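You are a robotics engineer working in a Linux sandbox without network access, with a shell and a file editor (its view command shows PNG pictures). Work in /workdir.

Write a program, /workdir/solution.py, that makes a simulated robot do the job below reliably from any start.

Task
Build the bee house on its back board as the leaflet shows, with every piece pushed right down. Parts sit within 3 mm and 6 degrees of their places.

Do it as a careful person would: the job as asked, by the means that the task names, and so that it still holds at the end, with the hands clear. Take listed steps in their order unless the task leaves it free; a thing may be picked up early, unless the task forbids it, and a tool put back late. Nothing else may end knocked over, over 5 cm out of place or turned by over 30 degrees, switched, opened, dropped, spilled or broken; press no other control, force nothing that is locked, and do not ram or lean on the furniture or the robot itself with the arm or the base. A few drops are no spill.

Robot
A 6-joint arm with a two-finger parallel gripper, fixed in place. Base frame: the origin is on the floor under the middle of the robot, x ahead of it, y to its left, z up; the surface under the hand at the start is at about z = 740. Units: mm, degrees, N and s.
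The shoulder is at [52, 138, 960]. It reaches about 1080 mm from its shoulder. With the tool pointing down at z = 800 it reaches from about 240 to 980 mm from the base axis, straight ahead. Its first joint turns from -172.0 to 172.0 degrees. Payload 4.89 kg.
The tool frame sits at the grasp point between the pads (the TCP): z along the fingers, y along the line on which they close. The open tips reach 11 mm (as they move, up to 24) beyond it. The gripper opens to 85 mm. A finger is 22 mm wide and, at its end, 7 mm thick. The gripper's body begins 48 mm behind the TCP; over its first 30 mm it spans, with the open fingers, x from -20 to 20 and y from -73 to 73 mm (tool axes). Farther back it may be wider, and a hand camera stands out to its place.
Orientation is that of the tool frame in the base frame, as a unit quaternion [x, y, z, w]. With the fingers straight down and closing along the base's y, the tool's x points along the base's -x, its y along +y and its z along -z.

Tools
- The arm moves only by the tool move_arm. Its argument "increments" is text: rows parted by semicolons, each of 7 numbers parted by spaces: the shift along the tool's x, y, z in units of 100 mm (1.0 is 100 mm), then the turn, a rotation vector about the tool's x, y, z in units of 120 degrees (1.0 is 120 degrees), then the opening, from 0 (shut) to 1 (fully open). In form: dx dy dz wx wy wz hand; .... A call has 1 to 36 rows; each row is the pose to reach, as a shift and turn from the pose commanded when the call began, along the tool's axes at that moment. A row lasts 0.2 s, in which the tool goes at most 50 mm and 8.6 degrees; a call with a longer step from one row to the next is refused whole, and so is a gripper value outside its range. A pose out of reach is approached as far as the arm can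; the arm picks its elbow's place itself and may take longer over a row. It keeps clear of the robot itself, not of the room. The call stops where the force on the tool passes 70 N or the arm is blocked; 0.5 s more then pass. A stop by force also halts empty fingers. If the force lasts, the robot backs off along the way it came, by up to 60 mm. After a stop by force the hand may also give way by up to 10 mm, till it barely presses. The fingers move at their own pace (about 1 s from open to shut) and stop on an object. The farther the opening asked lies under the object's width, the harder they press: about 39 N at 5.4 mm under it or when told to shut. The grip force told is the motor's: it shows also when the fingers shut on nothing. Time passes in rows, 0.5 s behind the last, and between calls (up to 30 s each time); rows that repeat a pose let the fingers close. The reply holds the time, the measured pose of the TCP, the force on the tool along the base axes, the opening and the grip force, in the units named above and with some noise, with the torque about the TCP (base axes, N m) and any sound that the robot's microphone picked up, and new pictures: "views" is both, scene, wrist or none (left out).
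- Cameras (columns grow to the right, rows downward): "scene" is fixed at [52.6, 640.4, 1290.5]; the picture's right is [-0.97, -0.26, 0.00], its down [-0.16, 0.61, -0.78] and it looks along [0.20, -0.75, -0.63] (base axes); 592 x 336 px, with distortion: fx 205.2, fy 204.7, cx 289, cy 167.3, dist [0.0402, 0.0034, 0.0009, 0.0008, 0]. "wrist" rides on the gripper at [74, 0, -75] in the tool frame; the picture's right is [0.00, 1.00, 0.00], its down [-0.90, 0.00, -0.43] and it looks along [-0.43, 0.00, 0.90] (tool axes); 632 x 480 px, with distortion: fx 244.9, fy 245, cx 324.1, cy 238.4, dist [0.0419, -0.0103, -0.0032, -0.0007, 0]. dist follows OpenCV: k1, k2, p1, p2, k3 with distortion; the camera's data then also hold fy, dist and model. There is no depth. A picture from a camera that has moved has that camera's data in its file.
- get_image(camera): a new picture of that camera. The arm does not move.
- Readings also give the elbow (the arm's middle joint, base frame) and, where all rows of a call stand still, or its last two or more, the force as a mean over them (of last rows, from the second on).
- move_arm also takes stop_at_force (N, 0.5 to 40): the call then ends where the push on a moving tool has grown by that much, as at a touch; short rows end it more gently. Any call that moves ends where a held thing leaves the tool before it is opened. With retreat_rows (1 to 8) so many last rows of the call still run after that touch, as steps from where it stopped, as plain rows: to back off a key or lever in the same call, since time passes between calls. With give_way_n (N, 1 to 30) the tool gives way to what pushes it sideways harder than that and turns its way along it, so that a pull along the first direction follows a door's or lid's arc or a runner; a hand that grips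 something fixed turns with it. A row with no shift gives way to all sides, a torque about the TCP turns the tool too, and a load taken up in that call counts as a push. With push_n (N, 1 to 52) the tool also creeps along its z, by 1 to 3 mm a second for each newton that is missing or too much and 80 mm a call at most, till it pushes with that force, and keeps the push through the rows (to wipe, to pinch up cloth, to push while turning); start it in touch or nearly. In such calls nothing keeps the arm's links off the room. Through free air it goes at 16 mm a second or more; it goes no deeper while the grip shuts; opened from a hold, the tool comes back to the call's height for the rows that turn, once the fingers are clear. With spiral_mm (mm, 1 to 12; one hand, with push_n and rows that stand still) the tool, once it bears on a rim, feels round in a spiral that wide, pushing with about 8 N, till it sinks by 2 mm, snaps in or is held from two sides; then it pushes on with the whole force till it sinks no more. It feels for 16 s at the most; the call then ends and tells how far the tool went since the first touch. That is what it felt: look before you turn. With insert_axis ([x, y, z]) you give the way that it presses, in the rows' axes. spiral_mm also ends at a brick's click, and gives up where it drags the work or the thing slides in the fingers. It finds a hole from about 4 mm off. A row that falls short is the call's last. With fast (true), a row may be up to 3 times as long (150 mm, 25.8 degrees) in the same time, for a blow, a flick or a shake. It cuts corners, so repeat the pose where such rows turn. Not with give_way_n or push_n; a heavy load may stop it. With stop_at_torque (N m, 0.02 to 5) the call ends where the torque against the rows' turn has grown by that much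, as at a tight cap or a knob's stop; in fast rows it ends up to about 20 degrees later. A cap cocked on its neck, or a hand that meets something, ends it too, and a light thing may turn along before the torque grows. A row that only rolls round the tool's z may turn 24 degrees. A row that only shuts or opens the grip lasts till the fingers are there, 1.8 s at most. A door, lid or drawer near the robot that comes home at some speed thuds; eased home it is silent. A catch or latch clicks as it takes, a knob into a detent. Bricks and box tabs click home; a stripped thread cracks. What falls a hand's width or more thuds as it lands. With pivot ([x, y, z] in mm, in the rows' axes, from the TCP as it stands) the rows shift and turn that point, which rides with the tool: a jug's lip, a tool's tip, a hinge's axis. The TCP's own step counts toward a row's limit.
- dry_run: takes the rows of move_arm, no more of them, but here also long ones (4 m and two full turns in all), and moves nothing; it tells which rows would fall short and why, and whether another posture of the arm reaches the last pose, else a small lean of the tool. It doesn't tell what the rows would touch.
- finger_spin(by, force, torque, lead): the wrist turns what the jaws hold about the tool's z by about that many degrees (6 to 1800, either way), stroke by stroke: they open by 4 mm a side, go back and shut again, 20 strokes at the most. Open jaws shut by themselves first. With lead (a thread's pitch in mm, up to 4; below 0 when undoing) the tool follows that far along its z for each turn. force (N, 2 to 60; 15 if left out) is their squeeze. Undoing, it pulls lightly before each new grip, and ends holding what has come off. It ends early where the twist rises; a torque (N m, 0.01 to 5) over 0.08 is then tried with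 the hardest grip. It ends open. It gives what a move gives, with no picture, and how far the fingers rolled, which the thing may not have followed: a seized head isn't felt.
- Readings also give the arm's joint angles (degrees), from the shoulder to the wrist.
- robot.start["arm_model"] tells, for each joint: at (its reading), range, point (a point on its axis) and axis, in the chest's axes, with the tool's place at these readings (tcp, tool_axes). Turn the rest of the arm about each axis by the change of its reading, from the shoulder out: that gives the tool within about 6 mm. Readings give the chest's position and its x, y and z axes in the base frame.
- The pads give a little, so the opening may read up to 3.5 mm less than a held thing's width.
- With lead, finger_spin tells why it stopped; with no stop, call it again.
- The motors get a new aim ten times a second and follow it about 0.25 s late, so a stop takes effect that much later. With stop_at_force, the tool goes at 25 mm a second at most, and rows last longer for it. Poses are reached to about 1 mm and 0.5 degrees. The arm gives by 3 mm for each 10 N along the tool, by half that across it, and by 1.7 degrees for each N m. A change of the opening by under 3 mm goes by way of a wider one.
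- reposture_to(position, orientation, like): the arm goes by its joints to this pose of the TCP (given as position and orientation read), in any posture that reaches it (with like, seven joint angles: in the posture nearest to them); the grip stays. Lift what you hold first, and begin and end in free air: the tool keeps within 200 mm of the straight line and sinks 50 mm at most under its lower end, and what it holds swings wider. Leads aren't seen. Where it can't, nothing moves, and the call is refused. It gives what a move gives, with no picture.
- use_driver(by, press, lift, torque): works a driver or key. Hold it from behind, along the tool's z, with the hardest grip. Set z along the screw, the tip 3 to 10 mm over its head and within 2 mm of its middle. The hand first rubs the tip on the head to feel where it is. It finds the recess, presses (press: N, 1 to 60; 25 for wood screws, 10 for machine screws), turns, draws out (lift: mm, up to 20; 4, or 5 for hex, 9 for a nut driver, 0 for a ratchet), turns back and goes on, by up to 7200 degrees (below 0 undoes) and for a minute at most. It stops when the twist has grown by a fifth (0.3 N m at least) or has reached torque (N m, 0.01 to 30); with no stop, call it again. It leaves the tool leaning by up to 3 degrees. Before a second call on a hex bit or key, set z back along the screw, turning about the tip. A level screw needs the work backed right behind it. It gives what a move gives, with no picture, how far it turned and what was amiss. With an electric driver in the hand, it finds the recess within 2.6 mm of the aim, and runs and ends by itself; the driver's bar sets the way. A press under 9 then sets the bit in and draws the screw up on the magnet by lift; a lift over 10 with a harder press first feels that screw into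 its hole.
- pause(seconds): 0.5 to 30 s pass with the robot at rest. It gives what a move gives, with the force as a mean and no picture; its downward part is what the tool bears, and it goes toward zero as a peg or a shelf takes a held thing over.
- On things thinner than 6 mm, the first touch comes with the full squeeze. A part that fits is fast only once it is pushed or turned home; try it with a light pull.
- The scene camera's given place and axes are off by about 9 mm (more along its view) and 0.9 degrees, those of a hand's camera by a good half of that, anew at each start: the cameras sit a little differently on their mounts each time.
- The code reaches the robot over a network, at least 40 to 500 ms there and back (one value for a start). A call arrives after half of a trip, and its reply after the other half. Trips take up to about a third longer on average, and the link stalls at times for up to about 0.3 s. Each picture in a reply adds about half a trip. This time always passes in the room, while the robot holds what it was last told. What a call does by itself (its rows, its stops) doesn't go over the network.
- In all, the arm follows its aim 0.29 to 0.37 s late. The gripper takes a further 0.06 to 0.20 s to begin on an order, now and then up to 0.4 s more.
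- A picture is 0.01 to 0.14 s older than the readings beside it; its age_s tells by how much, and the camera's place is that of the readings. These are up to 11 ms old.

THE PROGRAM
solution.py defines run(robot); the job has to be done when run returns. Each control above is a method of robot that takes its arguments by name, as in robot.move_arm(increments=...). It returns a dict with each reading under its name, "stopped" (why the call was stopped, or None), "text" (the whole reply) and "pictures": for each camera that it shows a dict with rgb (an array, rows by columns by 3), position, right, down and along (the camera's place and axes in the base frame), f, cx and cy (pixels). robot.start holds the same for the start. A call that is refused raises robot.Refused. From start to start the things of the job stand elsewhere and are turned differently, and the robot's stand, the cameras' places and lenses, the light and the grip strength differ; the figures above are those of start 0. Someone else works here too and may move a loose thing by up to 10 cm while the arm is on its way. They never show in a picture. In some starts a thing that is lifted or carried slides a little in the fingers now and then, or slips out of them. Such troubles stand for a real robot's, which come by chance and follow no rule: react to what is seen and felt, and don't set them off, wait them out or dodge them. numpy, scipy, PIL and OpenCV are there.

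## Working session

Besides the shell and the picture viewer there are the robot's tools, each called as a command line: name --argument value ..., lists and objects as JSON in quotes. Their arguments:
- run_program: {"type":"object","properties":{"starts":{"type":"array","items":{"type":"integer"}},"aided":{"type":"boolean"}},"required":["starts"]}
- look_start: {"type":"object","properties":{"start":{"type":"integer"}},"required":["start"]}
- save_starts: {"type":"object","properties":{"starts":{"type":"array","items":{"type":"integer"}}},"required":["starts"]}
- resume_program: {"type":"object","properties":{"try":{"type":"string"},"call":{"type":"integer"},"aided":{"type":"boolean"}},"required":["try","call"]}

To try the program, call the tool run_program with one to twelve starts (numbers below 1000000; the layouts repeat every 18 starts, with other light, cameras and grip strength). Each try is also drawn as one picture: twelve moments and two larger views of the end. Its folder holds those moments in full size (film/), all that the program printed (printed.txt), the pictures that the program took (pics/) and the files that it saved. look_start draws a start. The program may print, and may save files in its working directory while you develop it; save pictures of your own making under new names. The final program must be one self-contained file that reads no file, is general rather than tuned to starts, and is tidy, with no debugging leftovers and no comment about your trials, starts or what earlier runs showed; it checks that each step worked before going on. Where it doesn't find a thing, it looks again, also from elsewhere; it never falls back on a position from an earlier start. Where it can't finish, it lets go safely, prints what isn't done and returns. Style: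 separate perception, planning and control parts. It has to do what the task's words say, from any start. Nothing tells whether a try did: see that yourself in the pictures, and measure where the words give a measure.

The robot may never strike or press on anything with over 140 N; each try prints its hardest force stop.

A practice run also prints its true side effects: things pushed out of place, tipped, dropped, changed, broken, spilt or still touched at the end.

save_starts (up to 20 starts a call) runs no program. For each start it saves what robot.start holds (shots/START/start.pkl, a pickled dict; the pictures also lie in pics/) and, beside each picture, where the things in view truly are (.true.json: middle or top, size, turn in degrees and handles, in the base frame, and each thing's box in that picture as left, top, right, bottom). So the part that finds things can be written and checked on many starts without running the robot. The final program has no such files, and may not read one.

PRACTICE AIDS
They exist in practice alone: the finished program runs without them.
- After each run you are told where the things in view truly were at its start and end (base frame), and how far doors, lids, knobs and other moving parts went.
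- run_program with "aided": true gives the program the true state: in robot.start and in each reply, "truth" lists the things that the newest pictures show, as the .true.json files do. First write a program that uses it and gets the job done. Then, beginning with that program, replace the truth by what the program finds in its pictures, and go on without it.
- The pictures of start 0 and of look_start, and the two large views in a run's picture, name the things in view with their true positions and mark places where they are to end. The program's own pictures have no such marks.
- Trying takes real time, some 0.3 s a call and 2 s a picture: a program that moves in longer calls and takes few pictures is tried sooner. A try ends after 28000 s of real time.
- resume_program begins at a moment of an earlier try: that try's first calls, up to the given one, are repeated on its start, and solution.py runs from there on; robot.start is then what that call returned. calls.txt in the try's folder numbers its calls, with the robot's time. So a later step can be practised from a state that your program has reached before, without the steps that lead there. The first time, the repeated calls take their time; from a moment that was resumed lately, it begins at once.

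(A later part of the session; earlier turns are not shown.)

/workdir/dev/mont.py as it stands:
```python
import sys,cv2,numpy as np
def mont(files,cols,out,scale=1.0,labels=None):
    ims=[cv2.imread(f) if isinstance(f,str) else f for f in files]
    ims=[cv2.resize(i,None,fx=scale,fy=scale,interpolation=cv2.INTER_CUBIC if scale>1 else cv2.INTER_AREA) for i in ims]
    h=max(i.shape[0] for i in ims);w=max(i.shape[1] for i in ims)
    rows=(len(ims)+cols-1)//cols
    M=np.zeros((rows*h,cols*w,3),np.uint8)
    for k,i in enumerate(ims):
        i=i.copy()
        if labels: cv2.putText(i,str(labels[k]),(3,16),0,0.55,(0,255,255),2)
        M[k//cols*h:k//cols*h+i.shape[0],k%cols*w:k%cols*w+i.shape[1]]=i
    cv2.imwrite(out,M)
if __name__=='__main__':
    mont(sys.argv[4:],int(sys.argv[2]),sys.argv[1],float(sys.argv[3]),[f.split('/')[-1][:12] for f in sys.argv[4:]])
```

```bash
cd /workdir; cat src/30_find.py src/35_scene.py
```

```text
# ======================================================================================
# Perception: finding things
# ======================================================================================

GOOD_MATCH = 0.62


class Patch:
    """A part of the table as a grid, onto which views are mapped at a chosen height."""

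    TILE = 6

    def __init__(self, low, high, step=1.25):
        self.low, self.step = np.array(low[:2], float), step
        self.tiles = self.cells(np.ceil((np.array(high[:2]) - self.low) / (step * self.TILE)), self.TILE)
        self.grid = self.cells(np.array(self.tiles.shape[1::-1]) * self.TILE, 1)

    @classmethod
    def around(cls, middle, span, step=1.25):
        return cls(middle[:2] - span, middle[:2] + span, step)

    def holds(self, point, margin=0):
        return np.all((self.grid[0, 0] - margin < point[:2]) & (point[:2] < self.grid[-1, -1] + margin))

    def cells(self, counts, size):
        axes = [low + self.step * (size * np.arange(count) + (size - 1) / 2) for low, count in zip(self.low, counts)]
        return np.stack(np.meshgrid(*axes), axis=-1)

    def maps(self, views, height):
        """For each view: the window that it covers, its colours there, and how well it sees each cell."""
        points = np.dstack([self.tiles, np.full(self.tiles.shape[:2], height)])
        for view in views:
            away = np.linalg.norm(points - view.eye, axis=2)
            steep = (view.eye[2] - height) / away
            seen = steep > 0.45
            if seen.any():
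                seen[seen] = view.sees(points[seen], hand_margin=4)
            seen = ndimage.binary_erosion(seen, border_value=1)
            if seen.any():
                tiles = ndimage.find_objects(seen.astype(int))[0]
                window = tuple(slice(s.start * self.TILE, s.stop * self.TILE) for s in tiles)
                worth, pixels = (cv2.resize(values.astype(np.float32), None, fx=self.TILE, fy=self.TILE)
                                 for values in ((seen * steep * (300 / away) ** 2)[tiles], view.project(points[tiles])))
                yield window, view.sample(view.smooth, pixels), worth

    def blend(self, views, height, rate, kind=np.float32):
        """The mean over the views of what rate makes of their colours."""
        sums, weights = np.zeros(self.grid.shape[:2], kind), np.zeros(self.grid.shape[:2], np.float32)
        for window, colours, worth in self.maps(views, height):
            sums[window] += worth * rate(colours)
            weights[window] += worth
        return sums / np.maximum(weights, 0.25)

    def peaks(self, image, least, apart):
        """Places of the image's peaks, the highest first."""
        is_peak = (image == ndimage.maximum_filter(image, int(apart / self.step) | 1)) & (image > least)
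        return self.grid[is_peak][np.argsort(-image[is_peak])]

    def read(self, image, places):
        cells = (np.asarray(places)[..., :2] - self.low) / self.step
        return ndimage.map_coordinates(image, [cells[..., 1], cells[..., 0]], order=1)


def spot_map(patch, views, height, radius, rim, gaps=0):
    """Rates each cell (0 to 1) as the middle of a dark spot with a lighter rim at this height."""
    def rate(colours):
        light = np.log(np.maximum(np.maximum(colours[..., 0], colours[..., 1]), colours[..., 2]) + 25)
        middle = cv2.GaussianBlur(light, (0, 0), 0.35 * radius / patch.step)
        around = [np.roll(light, np.round(offset).astype(int), (0, 1)) for offset in ring(rim / patch.step, 12)]
        around = np.sort(around, axis=0)[gaps] if gaps else np.min(around, axis=0)
        depth = np.maximum(around - middle, 0)
        return depth / (depth + 0.2)
    return patch.blend(views, height, rate)


def views_of(views, body, count=5):
    """The views that show most of a body, from nearest."""
    points = body.hull()[::3] + UP
    worth = np.array([view.sees(points).mean() / np.sum((view.eye - body.middle) ** 2) for view in views])
    return [views[index] for index in np.argsort(-worth)[:count] if worth[index] > 0]


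def overlap(body, others):
    """Tells whether a body cuts into one of the others."""
    def reaches_into(first, second):
        points = first.middle + 0.8 * (first.hull() - first.middle)
        points = np.vstack([points, (points + first.middle) / 2])
        return any((solid.distance(points) < -2).any() for solid in second.solids())
    near = [other for other in others if other is not body and np.linalg.norm(other.middle - body.middle) < 220
            and {body.shape, other.shape} != {TUBE, RACK}]
    return any(reaches_into(body, other) or reaches_into(other, body) for other in near)


def dark_spots(shape):
    """The marks by which a standing piece is found: their places, and what spot_map needs."""
    if shape is CONE:
        return np.zeros((1, 2)), (28, 15, 24, 4)
    holes = np.array(shape.holes)[:7]
    if shape in (BACK, BLOCK, RACK):
        return holes[:, :2], (shape.height, holes[0, 2], holes[0, 2] + 3.3)
    return holes[:, :2], (49.5 if shape in (TUBE, LOG) else 55, 4.5, 7)


def standing_guesses(patch, spots, shape, table):
    """Poses at which a piece might stand, the likeliest first."""
    marks, _ = dark_spots(shape)
    lifts = (0, RACK_FLOOR) if shape is TUBE else (0,)
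    yaws = np.arange(0, shape.symmetry or 1, 3.0 if shape in (BACK, RIDGE, LOG) else 1.0)
    turns = np.array([turn(UP, yaw) for yaw in yaws])
    offsets = np.einsum("nij,kj->nki", turns[:, :2, :2], marks)
    guesses = []
    for peak in patch.peaks(spots, 0.12, 9)[:120]:
        origins = peak - offsets[:, 0]
        depths = patch.read(spots, origins[:, None] + offsets)
        merit = np.sort(depths, axis=1)[:, :max(1, len(marks) // 2)].mean(axis=1)
        if len(marks) == 1:
            chosen = range(len(yaws))
        else:
            chosen = np.flatnonzero((merit == ndimage.maximum_filter1d(merit, 9)) & (merit > 0.08))
        if len(chosen):
            guesses += [(merit.max(), [pose(turns[k], (*origins[k], table + lift)) for k in chosen]) for lift in lifts]
    guesses.sort(key=lambda guess: -guess[0])
    return [frames for _, frames in guesses]


def find_standing(views, patch, table, wanted, known=(), least=GOOD_MATCH):
    """Finds up to wanted[shape] standing pieces of each shape that are not among the known."""
    found, maps = [], {}
    for shape in sorted(wanted, key=lambda shape: -shape.length):
        key = dark_spots(shape)[1]
        if key not in maps:
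            maps[key] = spot_map(patch, views, table + key[0], *key[1:])
        others = list(known) + found
        matches, misses = [], 0
        for frames in standing_guesses(patch, maps[key], shape, table):
            sure = [body for body in matches if body.quality > least + 0.13]
            if misses >= (2 if len(sure) >= wanted[shape] else 14):
                break
            frames = [frame for frame in frames if shape is BACK or not overlap(Body(shape, frame), others + sure)]
            near = views_of(views, Body(shape, frames[0]), 3) if frames else []
            if len(near) < 2:
                continue
            body = Body(shape, frames[best_poses(near, shape, frames, others, blur=2.0).argmax()])
            fit(views_of(views, body), [body], others, reaches=(8, 6, 4, 3) if shape is CONE else (4, 3, 2))
            misses += body.quality < least + 0.13
            if body.quality > least:
                matches.append(body)
        found += best_apart(matches, others, wanted[shape])
    return found


def best_apart(bodies, others, count):
    """The best matches that cut neither into each other nor into the others."""
    chosen = []
    for body in sorted(bodies, key=lambda body: -body.quality):
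        if len(chosen) < count and not overlap(body, list(others) + chosen):
            chosen.append(body)
    return chosen


def edge_map(patch, views, height):
    """The edges at a height: complex numbers whose angle is twice that of the edge's normal."""
    def rate(colours):
        light = cv2.GaussianBlur(np.log(colours + 25), (0, 0), 0.9)
        slope = (cv2.Sobel(light, cv2.CV_32F, 1, 0) + 1j * cv2.Sobel(light, cv2.CV_32F, 0, 1)) / 8
        doubled = (slope ** 2).sum(axis=2)
        return doubled / (np.abs(doubled) + 0.03 ** 2)
    return patch.blend(views, height, rate, np.complex64)


def outline_guesses(patch, views, bodies, period, spectra):
    """Level motions that may bring bodies, modelled over the origin, to where the views show them.

    The likeliest come first. spectra keeps the transformed edge maps for later calls.
    """
    eye, solids, parts = np.array([3.0, 2.0, 5000.0]), solids_of(bodies), []
    for body in bodies:
        points, tangents, weights, _ = body.shape.edges(apply(inverse(body.frame), eye))
        parts.append(np.c_[apply(body.frame, points), tangents @ body.frame[:3, :3].T, weights])
    edges = np.vstack(parts)
    edges = edges[(np.abs(edges[:, 5]) < 0.7) & (edges[:, 2] > edges[:, 2].min() + 3)]
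    for solid in solids:
        edges = edges[~solid.hides(edges[:, :3], eye, -0.5)]
    heights = 5 * np.round(edges[:, 2] / 5).astype(int)
    levels = [level for level in np.unique(heights) if np.mean(heights == level) > 0.08]
    size = [fft.next_fast_len(count) for count in patch.grid.shape[:2]]
    for level in levels:
        if level not in spectra:
            spectra[level] = fft.fft2(edge_map(patch, views, level), size)
    places, normals = edges[:, 0] + 1j * edges[:, 1], -edges[:, 6] * (edges[:, 3] + 1j * edges[:, 4]) ** 2
    best, best_yaw = np.zeros((2,) + patch.grid.shape[:2])
    for yaw in np.arange(0, period, min(100 * patch.step / np.abs(places).max(), 6)):
        spin, product = np.exp(1j * np.radians(yaw)), 0
        for level in levels:
            cells = np.round(places[heights == level] * spin / patch.step)
            template = np.zeros(size, np.complex64)
            np.add.at(template, (cells.imag.astype(int) % size[0], cells.real.astype(int) % size[1]),
                      normals[heights == level] * spin ** 2)
            product = product + spectra[level] * fft.fft2(template).conj()
        score = fft.ifft2(product).real[:best.shape[0], :best.shape[1]] / edges[:, 6].sum()
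        best_yaw[score > best] = yaw
        best = np.maximum(best, score)
    return [flat_pose(*peak, 0, patch.read(best_yaw, [peak])[0]) for peak in patch.peaks(best, 0.12, 8)[:60]]


def find_fallen(views, patch, floor, shape, known, freedom, spectra):
    """Matches for a piece that rests at the height floor in any way but standing."""
    matches = []
    for rest in resting_poses(shape)[1:]:
        rest = shifted(rest, floor * UP)
        period = 180 if shape in REVERSIBLE + (LOG,) else 360
        guesses = (Body(shape, motion @ rest)
                   for motion in outline_guesses(patch, views, [Body(shape, rest)], period, spectra))
        for body in itertools.islice((body for body in guesses if not overlap(body, known)), 6):
            near = views_of(views, body)
            if len(near) < 2:
                continue
            if shape in (LOG, CONE):
                frames = [about(body.middle, turn(UP, yaw)) @ body.frame @ pose(turn(UP, spin))
                          for yaw in (0, 180) for spin in range(0, shape.symmetry or 1, 10)]
                body.frame = frames[best_poses(near, shape, frames, known).argmax()]
            fit(near, [body], known, freedom, reaches=(6, 4, 3, 2))
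            if body.quality > GOOD_MATCH:
                matches.append(body)
    return matches


def find_leaflet(views, back, table):
    """The leaflet, which leans somewhere behind the back board, or None."""
    lean = pose(turn((0, 1, 0), LEAFLET_LEAN) @ turn(UP, -90))
    leaflet = Body(LEAFLET, flat_pose(*(back.middle[:2] + (250, -100)), table) @ lean)
    near = views_of(views, leaflet, 6)
    for spans, steps, blur in (((180, 300, 4), (4, 8, 2), 3.0), ((6, 12, 2), (1.5, 2, 0.5), 1.5)):
        xs, ys, yaws = (np.arange(-span, span + 0.01, step) for span, step in zip(spans, steps))
        frames = np.repeat([leaflet.frame], len(xs) * len(ys), axis=0)
        frames[:, :2, 3] += list(itertools.product(xs, ys))
        frames = np.concatenate([np.dstack([pose(turn(UP, yaw)) @ frames[..., :3], frames[..., 3:]]) for yaw in yaws])
        scores = best_poses(near, LEAFLET, frames, blur=blur)
        leaflet.frame = frames[scores.argmax()]
    return leaflet if scores.max() > 0.1 else None


# ======================================================================================
# Perception: what is where
# ======================================================================================

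NOMINAL_TABLE = 740.0
WORKPLACE = ((280, -720), (1120, 880))

# How a fitted piece differs from its place: sideways and upward (mm), and in its turn about z.
Error = collections.namedtuple("Error", "aside high spin")


class Scene:
    """All that is known about the things on the table."""

    def __init__(self):
        self.table = NOMINAL_TABLE
        self.back = None
        self.fitted = {}        # by step name, the pieces that are in the house
        self.loose = []
        self.fixtures = []      # the rack and the leaflet
        self.trodden = []       # places where things have stood, and where there is table therefore

    @property
    def house(self):
        return [self.back, *self.fitted.values()]

    @property
    def bodies(self):
        return self.house + self.loose + self.fixtures if self.back else []

    @property
    def ceiling(self):
        """A height at which the hand and its load pass over everything but the leaflet."""
        return max([self.table + HOUSE_HEIGHT] + [body.hull()[:, 2].max() for body in self.loose]) + 20

    def carrier(self, step):
        return next(body for body in self.house if body.shape is step.carrier)

    def place(self, step):
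        return self.carrier(step).frame @ step.place

    def error(self, step):
        piece, place = self.fitted[step.name], self.place(step)
        off = apply(inverse(place), piece.middle) - step.shape.height / 2 * UP
        spin = wrap(yaw_of(inverse(place) @ piece.frame), step.shape.symmetry) if step.shape.symmetry else 0.0
        return Error(round(np.hypot(*off[:2]), 2), round(off[2], 2), round(abs(spin), 2))

    def remove(self, piece):
        self.loose.remove(piece)

    def missing(self, held=None):
        """How many pieces of each shape are not accounted for."""
        counts = collections.Counter(PIECES)
        counts.subtract(body.shape for body in self.bodies + [held] if body)
        return +counts

    def find_back_board(self, views):
        found = find_standing(views, Patch(*WORKPLACE), self.table, {BACK: 1}, least=0.3)
        self.back = found[0] if found else None

    def calibrate(self, views):
        """Fits the camera's mount and the table's height to views of the back board from all round."""
        fit(views, [self.back], reaches=(6, 4, 3, 2, 2), calibrate=True)
        self.table = self.back.frame[2, 3]
        return self.back.quality > GOOD_MATCH

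    def find_all(self, views):
        found = find_standing(views, Patch(*WORKPLACE), self.table, {**PIECES, RACK: 1}, [self.back])
        self.loose = [body for body in found if body.shape is not RACK]
        self.fixtures = [body for body in found if body.shape is RACK]
        self.fixtures += filter(None, [find_leaflet(views, self.back, self.table)])
        self.trodden = [body.middle[:2] for body in found + [self.back]]

    def shows(self, views, body, also=(), freedom=ON_TABLE, least=GOOD_MATCH):
        """Tells whether the views show a body about where it is known to be; if so, refines its pose."""
        trial = Body(body.shape, body.frame)
        fit(views, [trial], [other for other in self.bodies + list(also) if other is not body], freedom)
        body.evidence, body.quality = trial.evidence, trial.quality
        if trial.quality > least:
            body.frame = trial.frame
        return trial.quality > least

    def gone(self, views, body):
        """Tells whether the views should show a body clearly, and don't."""
        solids = solids_of(self.bodies)
        edges = [each for each in (Edges(view, body, solids, 4) for view in views) if each.count]
        total = sum(each.weights.sum() for each in edges)
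        near = sum(each.weights @ ((each.trust > 0) & (np.abs(each.offsets) < 2)) for each in edges)
        return total > 0.3 * body.shape.weights.sum() and near < 0.5 * total

    def follow_house(self, views, also=()):
        """Refines the pose of the house, and tells whether the views show it."""
        before = self.back.frame
        if not self.shows(views, self.back, also, least=0.55):
            return False
        for body in self.fitted.values():
            body.frame = self.back.frame @ inverse(before) @ body.frame
        return True

    def find_house(self, views, patch, also=()):
        """Finds the house after it was moved, and tells whether it did."""
        around = [body for body in self.loose if not self.gone(views, body)] + list(also)
        home = flat_pose(0, -115, self.table) @ inverse(self.back.frame)
        model = [Body(body.shape, home @ body.frame) for body in self.house]
        best, merit = None, 0.55
        for motion in outline_guesses(patch, views, model, 360, {})[:5]:
            trial = [Body(body.shape, motion @ body.frame) for body in model]
            for reaches in ((6, 4), (3, 2)):
                before = trial[0].frame
                fit(views, trial[:1], trial + around, reaches=reaches)
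                for body in trial[1:]:
                    body.frame = trial[0].frame @ inverse(before) @ body.frame
            if trial[0].quality > merit:
                best, merit = trial, trial[0].quality
        for body, found in zip(self.house, best or ()):
            body.frame = found.frame
        return best is not None

    def find_fitted(self, views, step):
        """Finds a piece at its place, however high or turned it sits there, and tells whether it did."""
        piece = self.fitted[step.name]
        others = [body for body in self.bodies if body is not piece]
        spins = range(0, piece.shape.symmetry, 6) if piece.shape in (LOG, RIDGE) else (0,)
        frames = [self.place(step) @ flat_pose(0, 0, lift, spin)
                  for lift in np.arange(0, step.entry + 2, 2) for spin in spins]
        piece.frame = frames[best_poses(views, piece.shape, frames, others).argmax()]
        return self.shows(views, piece, freedom=np.diag([3.0, 3, 3, 0.5, 0.5, 5]), least=0.45)

    def update(self, views, patch, held=None):
        """Checks the things that the views show, and looks in the patch for those that are missing."""
        also = [held] if held else []
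        if not self.follow_house(views, also) and self.back.evidence > 150:
            self.find_house(views, Patch.around(self.back.middle, 300, 2.0), also)
        for group in (self.loose, self.fixtures):
            for body in [body for body in group if body.shape is not LEAFLET and patch.holds(body.middle)]:
                if not self.shows(views_of(views, body), body, also) and body.evidence > 40:
                    group.remove(body)
        wanted = self.missing(held)
        wanted[RACK] = 1 - sum(body.shape is RACK for body in self.fixtures)
        for body in find_standing(views, patch, self.table, +wanted, self.bodies):
            (self.fixtures if body.shape is RACK else self.loose).append(body)

    def find_strays(self, views, patch, held=None):
        """Looks in the patch for missing pieces that have fallen over, on the table or on other things."""
        floors = [(patch, 0, ON_TABLE, {})]
        for body in [self.back] + [body for body in self.fixtures if body.shape is RACK]:
            if patch.holds(body.middle, 100):
                heights = [RACK.height] if body.shape is RACK else [
                    BACK_THICKNESS, BACK_THICKNESS + PEG_HEIGHT, *([46, HOUSE_HEIGHT] if self.fitted else [])]
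                top, spectra = Patch.around(body.middle, 170), {}
                floors += [(top, height, ANY_POSE, spectra) for height in heights]
        for area, height, freedom, spectra in floors:
            for shape, count in self.missing(held).items():
                matches = find_fallen(views, area, self.table + height, shape, self.bodies, freedom, spectra)
                self.loose += best_apart(matches, self.bodies, count)


def measure_hold(view, piece, hold):
    """The pose of a held piece in the tool's frame, starting from the expected one, or None."""
    axes = np.kron(np.eye(2), view.tool[:3, :3])
    along = np.abs(hold[:3, 2])         # one view tells little of a shift along the fingers or a tube's spin
    spin = (2, 3, 2) * (1 - along * (piece.shape in ROUND and piece.shape is not LOG))
    steady, sliding = axes @ np.diag([3, 1, 0, *spin]), axes @ np.diag([5, 1, 5, *(spin * (1, 3, 1))])
    first, second = Body(piece.shape, view.tool @ hold), Body(piece.shape, view.tool @ hold)
    fit([view], [first], freedom=steady)
    fit([view], [second], freedom=sliding, reaches=(8, 5, 3, 2, 2))
    if first.quality > 0.68 and np.linalg.norm(first.middle - second.middle) < 3:
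        return inverse(view.tool) @ first.frame
    slides = [view.tool @ shifted(about(15 * UP, turn((0, 1, 0), tilt)), (x, 0, z)) @ hold
              for tilt in range(-42, 43, 3) for x in range(-15, 16, 2) for z in range(-9, 24, 2)]
    trials = [first, second]
    for index in np.argsort(-best_poses([view], piece.shape, slides, blur=2.0))[:30:5]:
        trials.append(Body(piece.shape, slides[index]))
        fit([view], trials[-1:], freedom=sliding)
    best = max(trials, key=lambda trial: trial.quality + 0.03 * (trial is first))
    return inverse(view.tool) @ best.frame if best.quality > 0.5 else None
```

```bash
cd /workdir; cat src/40_plan.py src/50_arm.py
```

```text
# ======================================================================================
# Planning
# ======================================================================================

DOWN = np.diag([-1.0, 1.0, -1.0])       # the tool pointing down, with the camera on the robot's side
ARM_AXIS = np.array([60.0, 0.0, 960.0])  # the first joint's axis, at the height of the shoulder
ARM_OFFSET, ARM_LENGTH, WRIST_LINK, HAND_LENGTH = 134.4, 817.0, 100.0, 242.0
ROOMY = 4.0                             # a clearance that needs no improving


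def arm_bearing(position, approach):
    """The first joint's angle for a tool at this position whose z is approach."""
    wrist = position - HAND_LENGTH * approach - ARM_AXIS
    return np.degrees(np.arctan2(wrist[1], wrist[0]) - np.arcsin(min(ARM_OFFSET / np.hypot(*wrist[:2]), 1)))


def arm_posture(tool):
    """How far the arm is stretched (mm), and the last joint's angle."""
    across = turn(UP, arm_bearing(tool[:3, 3], tool[:3, 2]))[:, 1]
    link = unit(np.cross(across, tool[:3, 2]))
    forearm_end = tool[:3, 3] - HAND_LENGTH * tool[:3, 2] + WRIST_LINK * link - ARM_AXIS - ARM_OFFSET * across
    return np.linalg.norm(forearm_end), np.degrees(np.arctan2(-link @ tool[:3, 1], link @ tool[:3, 0]))


def reachable(tool, margin=8.0):
    stretch, roll = arm_posture(tool)
    return 150 < stretch < ARM_LENGTH - margin and abs(roll) < 165


def lean_of(tool):
    return angle_between(tool[:3, 2], -UP)


def tool_pose(position, yaw=0.0, lean=(0, 0, 0)):
    """The tool pointing down, turned by yaw and then leant by a rotation vector."""
    return pose(turn(lean, 1) @ turn(UP, yaw) @ DOWN, position)


def line(start, goal, stride, swing=7.5):
    """Evenly spaced poses from start to goal, rolling the way that the last joint allows."""
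    def settings(tool):
        lean = unit(np.cross(-UP, tool[:3, 2])) * lean_of(tool)
        yaw = yaw_of(turn(lean, -1) @ tool[:3, :3] @ DOWN)
        return np.r_[tool[:3, 3], lean, wrap(arm_bearing(tool[:3, 3], tool[:3, 2]) - yaw)]

    def between(share):
        now = first + share * (last - first)
        return tool_pose(now[:3], arm_bearing(now[:3], turn(now[3:6], 1) @ -UP) - now[6], now[3:6])

    first, last = settings(start), settings(goal)
    for count in itertools.count(max(1, int(np.ceil(np.linalg.norm((last - first)[:3]) / stride)))):
        poses = [between(share) for share in np.linspace(0, 1, count + 1)]
        if all(np.linalg.norm(rotation_vector(a[:3, :3].T @ b[:3, :3])) < swing for a, b in zip(poses, poses[1:])):
            return poses[1:]


def clearance(points, solids, table, enough=ROOMY):
    """The least distance, up to enough, from the points to the solids and the table."""
    least = min(enough, points[:, 2].min() - table)
    low, high = points.min(axis=0), points.max(axis=0)
    for solid in solids:
        if np.linalg.norm(solid.centre - np.clip(solid.centre, low, high)) < solid.radius + least:
            near = points[np.abs(points - solid.centre).max(axis=1) < solid.radius + enough]
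            least = min(least, solid.distance(near).min(initial=enough))
    return least


def hand_clearance(tool, gap, solids, table, enough=ROOMY):
    return clearance(apply(tool, hand_points(round(gap))), solids, table, enough)


def raised(tool, load, height):
    """The tool's pose, raised till no point of the hand or the load (tool frame) is under the height."""
    lowest = apply(tool, np.vstack([hand_points(0)[::7], load]))[:, 2].min()
    return shifted(tool, max(height - lowest, 0) * UP)


def route(start, goal, load, scene, stride):
    """Poses that lead from start to goal over everything on the table and round the leaflet."""
    def eased(poses):
        return poses[:-1] + line(([start] + poses)[-2], poses[-1], 14)

    ceiling = scene.ceiling
    tall = solids_of(body for body in scene.fixtures if body.shape is LEAFLET)
    points = np.vstack([hand_points(FULL_GAP)[::3], load])
    first, last = raised(start, load, ceiling), raised(goal, load, ceiling)
    for back in range(0, 301, 50):
        corners = [first, *(shifted(end, (-back, 0, 0)) for end in (first, last) if back), last]
        across = [raised(tool, load, ceiling) for a, b in zip(corners, corners[1:]) for tool in line(a, b, stride)]
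        room = [clearance(apply(tool, points), tall, -np.inf, 20) for tool in [first, last] + across]
        if min(room) >= min(room[:2]) - 1:
            break
    rise = line(start, first, 12) + [first] if first[2, 3] > start[2, 3] + 5 else []
    return eased(rise + across) + (line(last, goal, 12) if last[2, 3] > goal[2, 3] else [])


def viewpoint(target, distance, scene, load, yaw=0.0, pitch=0.0):
    """A pose in reach, pitched further forward if need be, from which the camera sees the target."""
    outward = turn(UP, arm_bearing(target, -UP))
    sight = np.array([76.0, 0, -80]) + distance * unit(np.array([-0.22, 0, 1]))
    tall = solids_of(body for body in scene.fixtures if body.shape is LEAFLET)
    for more in range(0, 51, 5):
        axes = turn(outward[:, 1], -more) @ turn(UP, yaw) @ turn((0, 1, 0), -pitch) @ DOWN
        tool = raised(pose(axes, target - axes @ sight), load, scene.ceiling)
        if reachable(tool) and hand_clearance(tool, FULL_GAP, tall, scene.table, 15) >= 15:
            return tool
    return None


# A grasp: the tool's pose in the piece's frame before and after the fingers close, and the width between them.
Grasp = collections.namedtuple("Grasp", "take hold width cost")
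# A release: the pose that the piece goes to, how far over it the fingers let go, and their opening there.
Release = collections.namedtuple("Release", "goal short gap cost")
Transfer = collections.namedtuple("Transfer", "piece grasp gap release cost")


def closing_lines(piece):
    """The level directions along which the fingers can close on a piece, with its width there."""
    shape, axes = piece.shape, piece.frame[:3, :3].T
    if shape in ROUND and abs(axes[2, 2]) > 0.9:
        lines = [(turn(axes[2], yaw) @ axes[0], shape.width) for yaw in range(0, 180, 15)]
    elif shape in ROUND:
        lines = [(unit(np.cross(axes[2], UP)), shape.width)]
    else:
        sizes = (shape.length, shape.width, shape.height)[:2 if shape is RIDGE else 3]
        lines = [(axis, size) for axis, size in zip(axes, sizes) if abs(axis[2]) < 0.5 and size < 65]
    return [(sign * axis, width) for axis, width in lines for sign in (1, -1)]


def grasps_on(piece, leans=(0,), tips=(0,)):
    """Grasps from above, the best first.

    Leans are the hand's turns about the line of closing. Tips are its turns across that line, which
    the piece follows as the fingers close.
    """
    shape, axes, to_piece, grasps = piece.shape, piece.frame[:3, :3].T, inverse(piece.frame), []
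    for closing, width in closing_lines(piece):
        # Across the line of closing, the piece's own axes: the one nearer to level, and the one nearer to up.
        first = axes[2] if abs(axes[2] @ closing) < 0.5 else axes[0]
        level, up = sorted((first, np.cross(first, closing)), key=lambda axis: abs(axis[2]))
        up = up * np.sign(up[2])
        long, tall = np.ptp(piece.hull() @ np.c_[level, up], axis=0) / 2
        if shape is CONE:
            spots = [(apply(piece.frame, shape.ball[0]) + rise * up, 0.1 * abs(rise)) for rise in (0, 3)]
        else:
            depths = (15, 10, 6) if tall > 20 else (tall - 2, tall - 5, tall - 8)
            reach = max(long - 10, 0) * (shape not in ROUND or abs(axes[2] @ level) > 0.9)
            spots = [(piece.middle + shift * level + (tall - depth) * up,
                      0.02 * abs(shift) + (shift / 40) ** 2 + 0.1 * (depths[0] - depth))
                     for shift in np.linspace(-reach, reach, 2 * int(np.ceil(reach / 9)) + 1) for depth in depths]
        for lean, tip, (spot, cost) in itertools.product(leans, tips, spots):
            approach = turn(closing, lean) @ -up
            hold = pose(np.c_[np.cross(closing, approach), closing, approach],
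                        spot - (finger_tip(width) - 8) * approach)
            grasps.append(Grasp(to_piece @ about(spot, turn(level, tip)) @ hold, to_piece @ hold, width,
                                cost + 0.05 * abs(lean)))
    return sorted(grasps, key=lambda grasp: grasp.cost)


def awkwardness(tool):
    """A small cost that keeps the camera on the robot's side of the hand."""
    return 0.6 * (1 + tool[..., 0, 0])


def best_opening(tool, width, spares, solids, table, wanted):
    """Of the spare openings (each with its cost), the best for the hand at this pose: its cost and gap."""
    if lean_of(tool) > 56 or not (reachable(tool) and reachable(shifted(tool, 85 * UP), 2)):
        return np.inf, None
    if hand_clearance(tool, width, (), table) < 1:
        return np.inf, None
    options = []
    for spare, cost in spares:
        gap = min(width + spare, FULL_GAP)
        room = hand_clearance(tool, gap, solids, table, wanted)
        options.append((cost + 0.5 * (wanted - room) ** 2 if room > 0.5 else np.inf, gap))
        if room >= wanted:
            break
    return min(options)


class Destination:
    """The poses at one of which a piece is to be let go. On pegs it may be let go a little short."""

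    def __init__(self, goals, solids, table, most_lean, shorts=(0,)):
        self.goals, self.solids, self.table = np.array(goals), solids, table
        self.most_lean, self.shorts, self.openings = most_lean, shorts, {}

    @classmethod
    def in_house(cls, step, piece, scene, most_lean):
        goals = [scene.place(step) @ twin for twin in twins(step.shape)]
        return cls(goals, solids_of(scene.bodies, piece), scene.table, most_lean,
                   (0, 0.35 * step.entry, 0.65 * step.entry))

    @classmethod
    def on_table(cls, spot, piece, scene, turns):
        """Poses at a spot from which the piece stands after so many turns in the hand."""
        shape, solids = piece.shape, solids_of(scene.bodies, piece)
        rests = [rest @ twin for rest in resting_poses(shape) if turns_needed(shape, rest) == turns
                 for twin in twins(shape) if shape not in ROUND or twin[0, 0] > 0.99]
        goals = [flat_pose(*spot, yaw) @ rest for rest in rests for yaw in range(0, 360, 30)]
        goals = [goal for goal in goals if clearance(Body(shape, goal).hull(), solids, -np.inf, 15) >= 15]
        return cls(np.reshape(goals, (-1, 4, 4)), solids, scene.table, 56)

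    def costs(self, hold):
        puts = self.goals @ hold
        upright = (-puts[:, 2, 2] > np.cos(np.radians(self.most_lean))) & (np.abs(puts[:, 2, 1]) < 0.15)
        return np.where(upright, awkwardness(puts), np.inf)

    def release(self, hold, width, limit=np.inf):
        """The best release, of those that cost less than the limit, for a tool at this pose in the piece's frame."""
        best, costs = None, self.costs(hold)
        for short, index in itertools.product(self.shorts, np.argsort(costs)[:24]):
            cost = costs[index] + 0.08 * short
            if cost < limit:
                tool = shifted(self.goals[index] @ hold, short * UP)
                key = np.round(tool + 0.0123, 1).tobytes()
                if key not in self.openings:
                    self.openings[key] = best_opening(tool, width, ((10, 0), (6, 0.3), (3.5, 0.8)),
                                                      self.solids, self.table, 2.5)
                more, gap = self.openings[key]
                if cost + more < limit:
                    limit = cost + more
                    best = Release(self.goals[index], short, gap, limit)
        return best


def plan_transfer(piece, grasps, destination, scene):
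    """The best way to take a piece and to let it go at the destination, or None."""
    solids, spares = solids_of(scene.bodies), ((24, 0), (16, 0.2), (36, 0.4), (11, 0.8), (7, 2))
    best, least = None, np.inf
    for grasp in grasps:
        take = piece.frame @ grasp.take
        cost = grasp.cost + awkwardness(take)
        if cost + destination.costs(grasp.hold).min(initial=np.inf) < least - 0.1:
            more, gap = best_opening(take, grasp.width, spares, solids, scene.table, ROOMY)
            release = destination.release(grasp.hold, grasp.width, least - cost - more) if cost + more < least else None
            if release:
                least = cost + more + release.cost
                best = Transfer(piece, grasp, gap, release, least)
    return best


def cheapest(plans):
    """The first of the plans that leaves little to wish for, or else the best; None if there is none."""
    best = None
    for plan in filter(None, plans):
        best = plan if best is None or plan.cost < best.cost else best
        if best.cost < 0.7:
            break
    return best


def free_spots(piece, scene, avoid):
    """Roomy places on the table, well within reach, the best for the piece first."""
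    outline = cv2.convexHull(np.array(scene.trodden, np.float32))[:, 0].astype(float)
    spots = np.mgrid[300:900:25, -700:900:25, 0:1].reshape(3, -1).T + 0.0
    stretch = np.linalg.norm(spots[:, :2] - ARM_AXIS[:2], axis=1)
    spots = spots[(stretch > 380) & (stretch < 780) & (Solid.prism(outline, -99, 99).distance(spots) < -10)]
    spots[:, 2] = scene.table
    room = np.min([np.linalg.norm(spots[:, :2] - spot[:2], axis=1) for spot in avoid]
                  + [solid.distance(np.c_[spots[:, :2], np.full(len(spots), min(solid.centre[2], scene.table + 30))])
                     for solid in solids_of(scene.bodies, piece)], axis=0)
    costs = np.linalg.norm(spots - piece.middle, axis=1) + 8 * np.maximum(piece.shape.length / 2 + 60 - room, 0)
    return spots[np.argsort(costs)[:24:4]]


def plan_fitting(piece, step, scene, leans=(0,)):
    """The best way to put a piece straight into the house, or None."""
    if turns_needed(piece.shape, piece.frame):
        return None
    destination = Destination.in_house(step, piece, scene, max(leans) + 4)
    return plan_transfer(piece, grasps_on(piece, leans), destination, scene)


def plan_staging(piece, scene, avoid):
    """The best way to set a piece down where it is easier to take, and nearer to standing, or None."""
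    turns = max(turns_needed(piece.shape, piece.frame) - 1, 0)
    destinations = [Destination.on_table(spot, piece, scene, turns) for spot in free_spots(piece, scene, avoid)]
    far = np.linalg.norm((piece.middle - ARM_AXIS)[:2]) > 850
    for tip in range(0, 46 if far else 1, 9):
        grasps = grasps_on(piece, (*range(-50, 51, 10), -45, 45), {-tip, tip})
        grasps = [grasp for grasp in grasps if reachable(piece.frame @ grasp.take)]
        for destination in destinations[:2 if far else None]:
            plan = plan_transfer(piece, grasps, destination, scene)
            if plan:
                return plan
    return None


# ======================================================================================
# Control
# ======================================================================================

class Arm:
    """Moves the tool through poses of the base frame, and keeps the newest readings."""

    MOST_ROWS = 36

    def __init__(self, robot):
        self.robot, self.mount = robot, Mount()
        self.read(robot.start)
        self.aim, self.opening = self.tool, FULL_GAP        # what the robot was last told

    def read(self, reply):
        self.reply, self.gap = reply, reply["finger_gap"]
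        self.tool = pose(Rotation.from_quat(reply["orientation"]).as_matrix(), reply["position"])

    def view(self):
        """The picture that came with the last move."""
        return View(self.reply, self.tool, self.mount)

    def sync(self):
        """Takes the measured pose for the commanded one, so that the next move makes up for the difference."""
        self.aim = self.tool

    def follow(self, poses, look=False, **options):
        """Goes through the poses, and tells whether it came to the last one."""
        poses = list(poses) + poses[-1:] * look
        for first in range(0, len(poses), self.MOST_ROWS):
            part = poses[first:first + self.MOST_ROWS]
            steps = [inverse(self.aim) @ frame for frame in part]
            rows = [(*step[:3, 3] / 100, *rotation_vector(step[:3, :3]) / 120, self.opening / FULL_GAP)
                    for step in steps]
            text = "; ".join(" ".join(f"{value:.5f}" for value in row) for row in rows)
            self.read(self.robot.move_arm(increments=text, views="wrist" if look else "none", **options))
            cut_short = bool(self.reply["stopped"]) or "out of reach" in self.reply["text"]
            self.aim = self.tool if cut_short or "push_n" in options else part[-1]
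            if cut_short:
                return False
        return True

    def feel(self, goals, force=6.0, look=False):
        """Goes slowly through the goals, and tells whether it got there without a touch."""
        poses = [self.aim]
        for goal in goals:
            poses += line(poses[-1], goal, 4.5, swing=2)
        return self.follow(poses[1:], look, stop_at_force=force)

    def feel_for_hole(self, force):
        """Feels round in a spiral till the held piece sinks, and pushes it down."""
        down = self.aim[:3, :3].T @ -UP
        self.follow([self.aim] * 2, look=True, push_n=force, spiral_mm=4, insert_axis=down.round(4).tolist())

    def set_opening(self, opening):
        self.opening = float(np.clip(opening, 0, FULL_GAP))
        self.follow([self.aim])
```

```bash
cd /workdir; cat src/60_job.py; cat dev/lib.py dev/trace.py dev/build.py
```

```text
# ======================================================================================
# The job
# ======================================================================================

PUSH = 9.0          # the force with which pieces are pushed down
SEATED = 1.8        # a piece that is felt no higher than this over its place is right down


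class Setback(Exception):
    """Things are not as they were thought to be around a place, which has to be looked at."""

    def __init__(self, what, place):
        super().__init__(what)
        self.place = place


class Builder:
    """Carries out the leaflet's steps."""

    def __init__(self, robot):
        self.arm, self.scene = Arm(robot), Scene()
        self.held, self.hold, self.width = None, None, None     # the piece in hand, its pose there, its width
        self.failed_spots = [np.zeros(2)]

    # Moving and looking

    @property
    def load(self):
        """Points of the held piece in the tool's frame."""
        return Body(self.held.shape, self.hold).hull() if self.held else np.zeros((0, 3))

    @property
    def in_hand(self):
        return [self.held] if self.held else []

    def track_load(self):
        """Follows the held piece, and notices when it has left the hand."""
        if self.held:
            self.held.frame = self.arm.tool @ self.hold
            if self.arm.gap < min(self.width - 6, 0.7 * self.width) or "left the tool" in self.arm.reply["text"]:
                piece, self.held = self.held, None
                self.arm.set_opening(self.width + 10)
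                raise Setback(f"the {piece.shape.name} slipped out", piece.middle)

    def travel(self, goal, opening=None):
        """Goes to a pose over the things on the table, and returns the view from there."""
        arm = self.arm
        poses = route(arm.aim, goal, self.load, self.scene, 32 if self.held else 46)
        if opening is not None and not self.held:
            if raised(arm.aim, self.load, self.scene.ceiling)[2, 3] > arm.aim[2, 3] + 10:
                self.rise()
                poses = route(arm.aim, goal, self.load, self.scene, 46)
            arm.opening = opening
        arrived = arm.follow(poses, look=True)
        self.track_load()
        if not arrived:
            raise Setback("the arm was stopped on its way", arm.tool[:3, 3])
        return arm.view()

    def rise(self, opening=None):
        """Goes straight up till hand and load are over everything, after setting the opening if one is given."""
        arm = self.arm
        arm.opening = arm.opening if opening is None else opening
        top = raised(arm.aim, self.load, self.scene.ceiling)
        near = shifted(arm.aim, min(top[2, 3] - arm.aim[2, 3], 24) * UP)
        arm.follow([arm.aim] + line(arm.aim, near, 8) + line(near, top, 16), look=True)
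        self.track_load()
        return arm.view()

    def views_of_places(self, places, distance=270):
        """Views of places on the table, each given as x, y and the tool's yaw and pitch."""
        tools = [viewpoint(np.array([x, y, self.scene.table + 25]), distance, self.scene, self.load, *turns)
                 for x, y, *turns in places]
        return [self.travel(tool, FULL_GAP) for tool in tools if tool is not None]

    def views_from_all_round(self, body, distance):
        turns = ((0, 20), (80, 0), (130, 5), (0, -12), (-60, 5), (-120, 0))
        return self.views_of_places([(*body.middle[:2], *each) for each in turns], distance)

    def survey(self):
        """Looks over the table, calibrates the camera and finds the kit; tells whether that worked."""
        arm, scene, views = self.arm, self.scene, []
        for x, pitch, ys in ((430, -8, range(700, -501, -200)), (740, 0, range(-500, 701, 200))):
            for y in ys:
                tool = tool_pose((x, y, NOMINAL_TABLE + 260), lean=(0, -pitch, 0))
                while not reachable(tool):
                    tool = shifted(tool, (-10, 0, 0))
                views.append(self.travel(tool))
        calibrate_on_fingers(views)
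        scene.find_back_board(views)
        if not scene.back:
            return False
        views += self.views_from_all_round(scene.back, 260)
        if not scene.calibrate(views):
            return False
        scene.find_all(views)
        if scene.missing():
            far = self.views_of_places([(950, y) for y in range(700, -601, -185)], 300)
            scene.update(views + far, Patch(*WORKPLACE))
        return True

    def search(self, place=None):
        """Brings the scene up to date around a place, or else all over the table."""
        if place is None:
            rows = [[(x, y) for y in range(-550, 751, 185)] for x in (400, 580, 760, 940)]
            places = [each for count, row in enumerate(rows) for each in row[::-1 if count % 2 else 1]]
            patch = Patch(*WORKPLACE)
        else:
            places, patch = ring(90, 6, *place[:2]), Patch.around(place, 230)
        views = self.views_of_places(places)
        self.scene.update(views, patch, self.held)
        self.scene.find_strays(views, patch, self.held)
        note('searched', place, dict((k.name, n) for k, n in self.scene.missing(self.held).items()), [(b.shape.name, b.middle, round(b.quality, 2)) for b in self.scene.loose if patch.holds(b.middle)])

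    # Taking and putting

    def take(self, plan):
        """Picks a piece up, once it is seen to be where the plan has it."""
        arm, scene, piece, grasp = self.arm, self.scene, plan.piece, plan.grasp
        tool = piece.frame @ grasp.take
        over = raised(shifted(tool, -70 * tool[:3, 2]), self.load, scene.ceiling)
        view = self.travel(over, plan.gap)
        freedom = ON_TABLE
        before = piece.frame
        if not scene.shows([view], piece, freedom=freedom, least=0.66):
            note('piece q', piece.quality, piece.evidence)
            raise Setback(f"the {piece.shape.name} is not where it was", piece.middle)
        note('piece', (piece.frame - before)[:3, 3], piece.quality, piece.evidence)
        for other in scene.loose + [scene.back]:
            if other is not piece and np.linalg.norm(other.middle - piece.middle) < 200 and scene.gone([view], other):
                raise Setback(f"the {other.shape.name} is not where it was", other.middle)
        tool = piece.frame @ grasp.take
        above = raised(tool, self.load, scene.ceiling - 12)
        if lean_of(tool) > 5:
            arm.follow(line(arm.aim, above, 15))
        clear = arm.feel([above, shifted(tool, 16 * UP)])
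        note('take A', (arm.tool - tool)[:3, 3])
        arm.sync()
        if not (clear and arm.feel([tool])):
            raise Setback(f"the hand touched something at the {piece.shape.name}", piece.middle)
        arm.set_opening(0)
        note('take B', (arm.tool - tool)[:3, 3], arm.gap)
        if abs(arm.gap - grasp.width + 1) > 4.5:
            arm.set_opening(plan.gap)
            raise Setback(f"the fingers missed the {piece.shape.name}", piece.middle)
        miss = (inverse(tool) @ arm.tool)[:3, 3]
        self.held, self.hold, self.width = piece, shifted(inverse(grasp.hold), -miss * (1, 0, 1)), arm.gap
        scene.remove(piece)

    def check_hold(self, view):
        """Measures how the piece lies in the fingers."""
        hold = measure_hold(view, self.held, self.hold)
        if hold is not None:
            note('hold', (hold - self.hold)[:3, 3], rotation_vector(hold[:3, :3] @ self.hold[:3, :3].T), self.held.quality)
            self.hold, self.held.frame = hold, view.tool @ hold
        else:
            note('hold NOT SEEN')

    def check_house(self, view, step):
        """Measures where the house is, and the part of it that takes the step's piece."""
        scene, before = self.scene, self.scene.back.frame
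        if not scene.follow_house([view], self.in_hand):
            note('house q', scene.back.quality, scene.back.evidence)
            raise Setback("the house is not where it was", scene.back.middle)
        note('house', (scene.back.frame - before)[:3, 3], yaw_of(scene.back.frame) - yaw_of(before), scene.back.quality, scene.back.evidence)
        if step.carrier is not BACK:
            before = scene.carrier(step).frame
            scene.shows([view], scene.carrier(step), self.in_hand, least=0.55)
            note('block', (scene.carrier(step).frame - before)[:3, 3], scene.carrier(step).quality)

    def let_go(self, opening):
        """Opens the fingers and rises; returns the piece and the view from above."""
        piece, self.held = self.held, None
        return piece, self.rise(opening)

    def line_up(self, step):
        """Brings the held piece over its place; returns the release there, or None if there is none."""
        scene = self.scene
        for _ in range(3):
            release = Destination.in_house(step, self.held, scene, 45).release(inverse(self.hold), self.width)
            if not release:
                return None
            twin, put = inverse(scene.place(step)) @ release.goal, release.goal @ inverse(self.hold)
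            view = self.travel(raised(put, self.load, scene.ceiling))
            self.check_hold(view)
            self.check_house(view, step)
            goal = scene.place(step) @ twin
            change = inverse(put) @ goal @ inverse(self.hold)
            if np.linalg.norm(change[:3, 3]) < 6 and np.linalg.norm(rotation_vector(change[:3, :3])) < 4:
                return release._replace(goal=goal)
        return None

    def lower(self, step, release):
        """Lowers the held piece onto its pegs or into its hole; returns how high over its place it stops."""
        arm, put = self.arm, release.goal @ inverse(self.hold)
        aside = self.scene.carrier(step).frame[:3, :3] @ step.aside
        start = max(arm.aim[2, 3] - put[2, 3] - 10, step.entry + 16)
        clear = arm.feel([shifted(put, aside + start * UP), shifted(put, aside + (step.entry + 14) * UP)])
        note('lower A', (arm.tool - put)[:3, 3] - aside)
        if clear:
            arm.sync()
            clear = arm.feel([shifted(put, (step.entry + 9) * UP), shifted(put, (step.entry + 3) * UP)])
            note('lower B', (arm.tool - put)[:3, 3], rotation_vector(arm.tool[:3, :3] @ put[:3, :3].T))
        if clear:
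            arm.sync()
            end = release.short or -5
            arm.feel([shifted(put, (step.entry + 1) * UP), shifted(put, end * UP)], PUSH, look=True)
            note('lower C', (arm.tool - put)[:3, 3])
            self.track_load()
            if abs(arm.tool[2, 3] - put[2, 3] - step.entry) < 4:
                self.check_house(arm.view(), step)
                arm.feel_for_hole(PUSH + 2)
                note('spiral', (arm.tool - put)[:3, 3])
        self.track_load()
        return arm.tool[2, 3] - put[2, 3]

    def fit_held(self, step):
        """Puts the held piece into the house, or else back on the table."""
        scene = self.scene
        for _ in range(3):
            release = self.line_up(step)
            if not release:
                break
            height = self.lower(step, release)
            if -3 < height < step.entry - 4.5:
                self.held.frame = release.goal
                scene.fitted[step.name] = self.held
                _, view = self.let_go(release.gap)
                if height > SEATED and self.press(step) > SEATED or not self.looks_right(step, view):
                    self.inspect()
                return
        self.put_aside()

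    def looks_right(self, step, view):
        scene = self.scene
        piece = scene.fitted[step.name]
        if not (scene.follow_house([view]) and scene.shows([view], piece, least=0.5)):
            note('after: not seen', scene.back.quality, piece.quality, piece.evidence)
            return False
        error = scene.error(step)
        note('after', error, piece.quality, piece.evidence)
        return error.aside < 2.8 and error.spin < 4

    def press(self, step):
        """Pushes a fitted piece down with the shut fingers; returns how high it is then felt to stand."""
        arm, scene = self.arm, self.scene
        place = scene.place(step)
        top = apply(place, step.shape.height * UP) + finger_tip(0) * UP
        tool = min((tool_pose(top, yaw_of(place) + yaw) for yaw in (0, 180)), key=awkwardness)
        view = self.travel(raised(tool, self.load, scene.ceiling + step.entry - 12), 0)
        arm.set_opening(0)
        arm.feel([shifted(tool, -5 * UP)], PUSH)
        height = arm.tool[2, 3] - tool[2, 3]
        note('pressed', (arm.tool - tool)[:3, 3])
        self.rise()
        return height

    def set_down(self, release):
        """Puts the held piece on the table."""
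        arm, scene = self.arm, self.scene
        put = release.goal @ inverse(self.hold)
        self.check_hold(self.travel(raised(put, self.load, scene.ceiling)))
        put = release.goal @ inverse(self.hold)
        arm.feel([raised(put, self.load, scene.ceiling - 10), shifted(put, -6 * UP)], 4)
        self.track_load()
        note('set down', (arm.tool - put)[:3, 3])
        if arm.tool[2, 3] - put[2, 3] > 6:
            self.failed_spots.append(release.goal[:2, 3])
            raise Setback("something is in the way on the table", release.goal[:3, 3])
        self.held.frame = shifted(release.goal, (arm.tool - put)[:3, 3] * (1, 1, 0))
        scene.loose.append(self.held)
        self.let_go(release.gap)

    def put_aside(self):
        """Puts the held piece on the table, as nearly standing as the grip allows."""
        for turns, spot in itertools.product(range(3), free_spots(self.held, self.scene, self.failed_spots)):
            destination = Destination.on_table(spot, self.held, self.scene, turns)
            release = destination.release(inverse(self.hold), self.width)
            if release:
                return self.set_down(release)
        raise Setback("no place for the held piece", self.held.middle)

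    # The steps

    def advance(self, step):
        """Does the next thing that the step needs."""
        scene = self.scene
        if self.held:
            return self.fit_held(step) if self.held.shape is step.shape else self.put_aside()
        pieces = [body for body in scene.loose if body.shape is step.shape]
        if not pieces:
            return self.search()
        plan = cheapest(plan_fitting(piece, step, scene) for piece in pieces)
        if plan:
            note('plan', plan.piece.middle, plan.grasp.hold[:3, 3], plan.gap, plan.release[1:], plan.cost)
            self.take(plan)
            return self.fit_held(step)
        neighbours = sorted(scene.loose, key=lambda body: min(np.linalg.norm(body.middle - each.middle) for each in pieces))
        avoid = self.failed_spots + [piece.middle for piece in pieces]
        plan = next(filter(None, (plan_staging(piece, scene, avoid) for piece in neighbours[:len(pieces) + 3])), None)
        if not plan:
            return self.search(pieces[0].middle)
        note('stage', plan.piece.shape.name, plan.piece.middle, plan.release.goal[:3, 3], lean_of(plan.piece.frame @ plan.grasp.take), plan.gap, plan.cost)
        self.take(plan)
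        self.set_down(plan.release)

    def inspect(self):
        """Looks at the house from all round, pushes down what stands high and gives up what sits wrongly.

        Tells whether all was in order.
        """
        scene, in_order = self.scene, True
        views = self.views_from_all_round(scene.back, 230)
        if not scene.follow_house(views):
            raise Setback("the house is not where it was", scene.back.middle)
        for step in [step for step in STEPS if step.name in scene.fitted]:
            error = scene.error(step) if scene.find_fitted(views, step) else None
            note('inspect', step.name, error, scene.fitted[step.name].quality, scene.fitted[step.name].evidence)
            if error is None:
                del scene.fitted[step.name]
                in_order = False
            elif error.aside > 3.5 or error.spin > 5 or error.high > step.entry - 4:
                scene.loose.append(scene.fitted.pop(step.name))
                in_order = False
            elif error.high > SEATED:
                self.press(step)
                in_order = False
        return in_order

    def build(self):
        """Builds the house; tells whether it was seen to be complete."""
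        if not any(self.survey() for _ in range(3)):
            return False
        efforts, doubtful = collections.Counter(), None
        while True:
            step = next((step for step in STEPS if step.name not in self.scene.fitted), None)
            name = step.name if step else "inspection"
            efforts[name] += 1
            note('=====', name, efforts[name])
            if efforts[name] > 12:
                return False
            try:
                if doubtful is not None:
                    place, doubtful = doubtful, None
                    self.search(place)
                elif step:
                    self.advance(step)
                elif self.inspect():
                    return True
            except Setback as setback:
                print(f"{name}: {setback}")
                note('SETBACK', setback)
                doubtful = setback.place

    def withdraw(self):
        """Lets go of what is still held, and takes the hand well clear."""
        if self.held:
            self.put_aside()
        self.rise()
        self.travel(tool_pose((430, 100, self.scene.table + 260)), FULL_GAP)


def run(robot):
    builder = Builder(robot)
    complete = builder.build()
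    builder.withdraw()
    left = [step.name for step in STEPS if step.name not in builder.scene.fitted]
    print("The bee house is built." if complete else f"Not done: {', '.join(left) or 'the last check'}.")
import glob,pickle,sys,time
sys.path.insert(0,'/workdir/dev')
for _f in sorted(glob.glob('/workdir/src/*.py')): exec(compile(open(_f).read(),_f,'exec'))
from mont import mont
def note(*a): print('   #',*a)
np.set_printoptions(precision=2,suppress=True,linewidth=200)
def toolof(r): return pose(Rotation.from_quat(r['orientation']).as_matrix(),r['position'])
def load(path):
    L=pickle.load(open(glob.glob(path+'/log.pkl')[0],'rb'));m=Mount()
    return L,[View(r,toolof(r),m) for r in L[1:] if 'wrist' in r['pictures']],m
def draw(view,bodies,others=(),s=2,crop=None):
    im=cv2.resize(np.ascontiguousarray(view.rgb[:,:,::-1]),None,fx=s,fy=s,interpolation=cv2.INTER_CUBIC)
    S=[x for b in list(bodies)+list(others) for x in b.solids()]
    for b in bodies:
        P=visible_edges(view,b,S)[0]
        for q in view.project(P): cv2.circle(im,tuple(int(v) for v in np.round((q+.5)*s-.5)),1,(0,255,0) if b.quality>0.5 else (0,0,255),-1)
    if crop: im=im[crop[2]*s:crop[3]*s,crop[0]*s:crop[1]*s]
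    return im
SH={'bee house back board':BACK,**{s.name:s for s in PIECES}}
def truth_bodies(T):
    out=[]
    for t in T:
        if t['name'] not in SH: continue
        s=SH[t['name']];f=flat_pose(*t['centre'][:2],t['foot_top_z'][0],t['yaw'])
        if s is BACK: f=f@flat_pose(0,-115,0)
        out.append(Body(s,f))
    return out
def loadp(path):
    f=open(glob.glob(path+'/log.pks')[0],'rb');L=[]
    while True:
        try: L.append(pickle.load(f))
        except Exception: break
    return L
def getview(L,n,m): return View(L[n],toolof(L[n]),m)
def pics(L): return [i for i,r in enumerate(L) if i and 'wrist' in r.get('pictures',{})]
def calib(L,n=20,ns=14):
    m=Mount();V=[getview(L,i,m) for i in pics(L)[:n]]
    calibrate_on_fingers(V[:ns])
    B=[b for b in truth_bodies(L[0]['truth'])]
    fit(V,B,reaches=(6,4,3,2,2),calibrate=True)
    return m,V,B
def crop(L,n,box=(200,130,450,400),s=2.4):
    im=np.ascontiguousarray(np.asarray(L[n]['pictures']['wrist']['rgb'])[box[1]:box[3],box[0]:box[2],2::-1])
    im=cv2.resize(im,None,fx=s,fy=s,interpolation=cv2.INTER_CUBIC);cv2.putText(im,str(n),(5,22),0,0.8,(0,255,255),2);return im
def tr(L,n,name):
    return [(t['centre'],t['tilt'],t['yaw']) for t in L[n].get('truth',[]) if name in t['name']]
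import os
def mount_of(run):
    L=loadp(run);m=Mount();f=glob.glob(run)[0]+'/mount.pkl'
    if os.path.exists(f): m.correction,table,back=pickle.load(open(f,'rb'))
    else:
        V=[getview(L,i,m) for i in pics(L)[:20]];calibrate_on_fingers(V[:14]);sc=Scene()
        sc.back=[b for b in truth_bodies(L[0]['truth']) if b.shape is BACK][0];sc.calibrate(V)
        table,back=sc.table,sc.back.frame;pickle.dump((m.correction,table,back),open(f,'wb'))
    return L,m,table,back


import pickle as _pk, time as _time
class _Traced:
    def __init__(s, r):
        s.r = r; s.start = r.start; s.Refused = r.Refused; s.log = [r.start]; s.f = open('trace.txt', 'w'); s.n = 0
        s.pk = open('log.pks', 'wb'); _pk.dump(r.start, s.pk)
    def __getattr__(s, name):
        def call(**kw):
            rep = getattr(s.r, name)(**kw); s.n += 1
            opts = {k: v for k, v in kw.items() if k not in ('increments', 'views', 'camera')}
            rows = kw.get('increments', '').split(';')
            extra = [l for l in rep['text'].split('\n') if l.split(':')[0] not in ('time', 'position', 'orientation', 'ft_force', 'mean force', 'ft_torque', 'finger_gap', 'grasp_force', 'joint angles', 'elbow', 'chest position', 'chest axes', "joints allow a turn about the tool's z of")]
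            s.f.write(f"{s.n} t={rep.get('time')} {name[:4]} n={len(rows)} {opts} p={rep.get('position')} F={rep.get('ft_force')} gap={rep.get('finger_gap')} g={rep.get('grasp_force')} {(rep.get('stopped') or '')[:70]} {' | '.join(e for e in extra if not e.startswith('stopped'))[:200]}\n"); s.f.flush()
            d = dict(rep); d['n'] = s.n; _pk.dump(d, s.pk); s.pk.flush()
            return rep
        return call
_run = run
def note(*a):
    _T.f.write('   # ' + ' '.join(f'{x:.2f}' if isinstance(x, float) else str(x) for x in a).replace('np.float64', '') + '\n'); _T.f.flush()
def run(robot):
    global _T
    np.set_printoptions(precision=2, suppress=True, linewidth=200)
    _T = _Traced(robot)
    try: _run(_T); print('calls', _T.n)
    except Exception:
        import traceback; note(traceback.format_exc()); print(traceback.format_exc()[-600:])
import glob,sys
open('/workdir/solution.py','w').write(''.join(open(f).read() for f in sorted(glob.glob('/workdir/src/*.py')))+''.join(open(f).read() for f in sys.argv[1:]))
```

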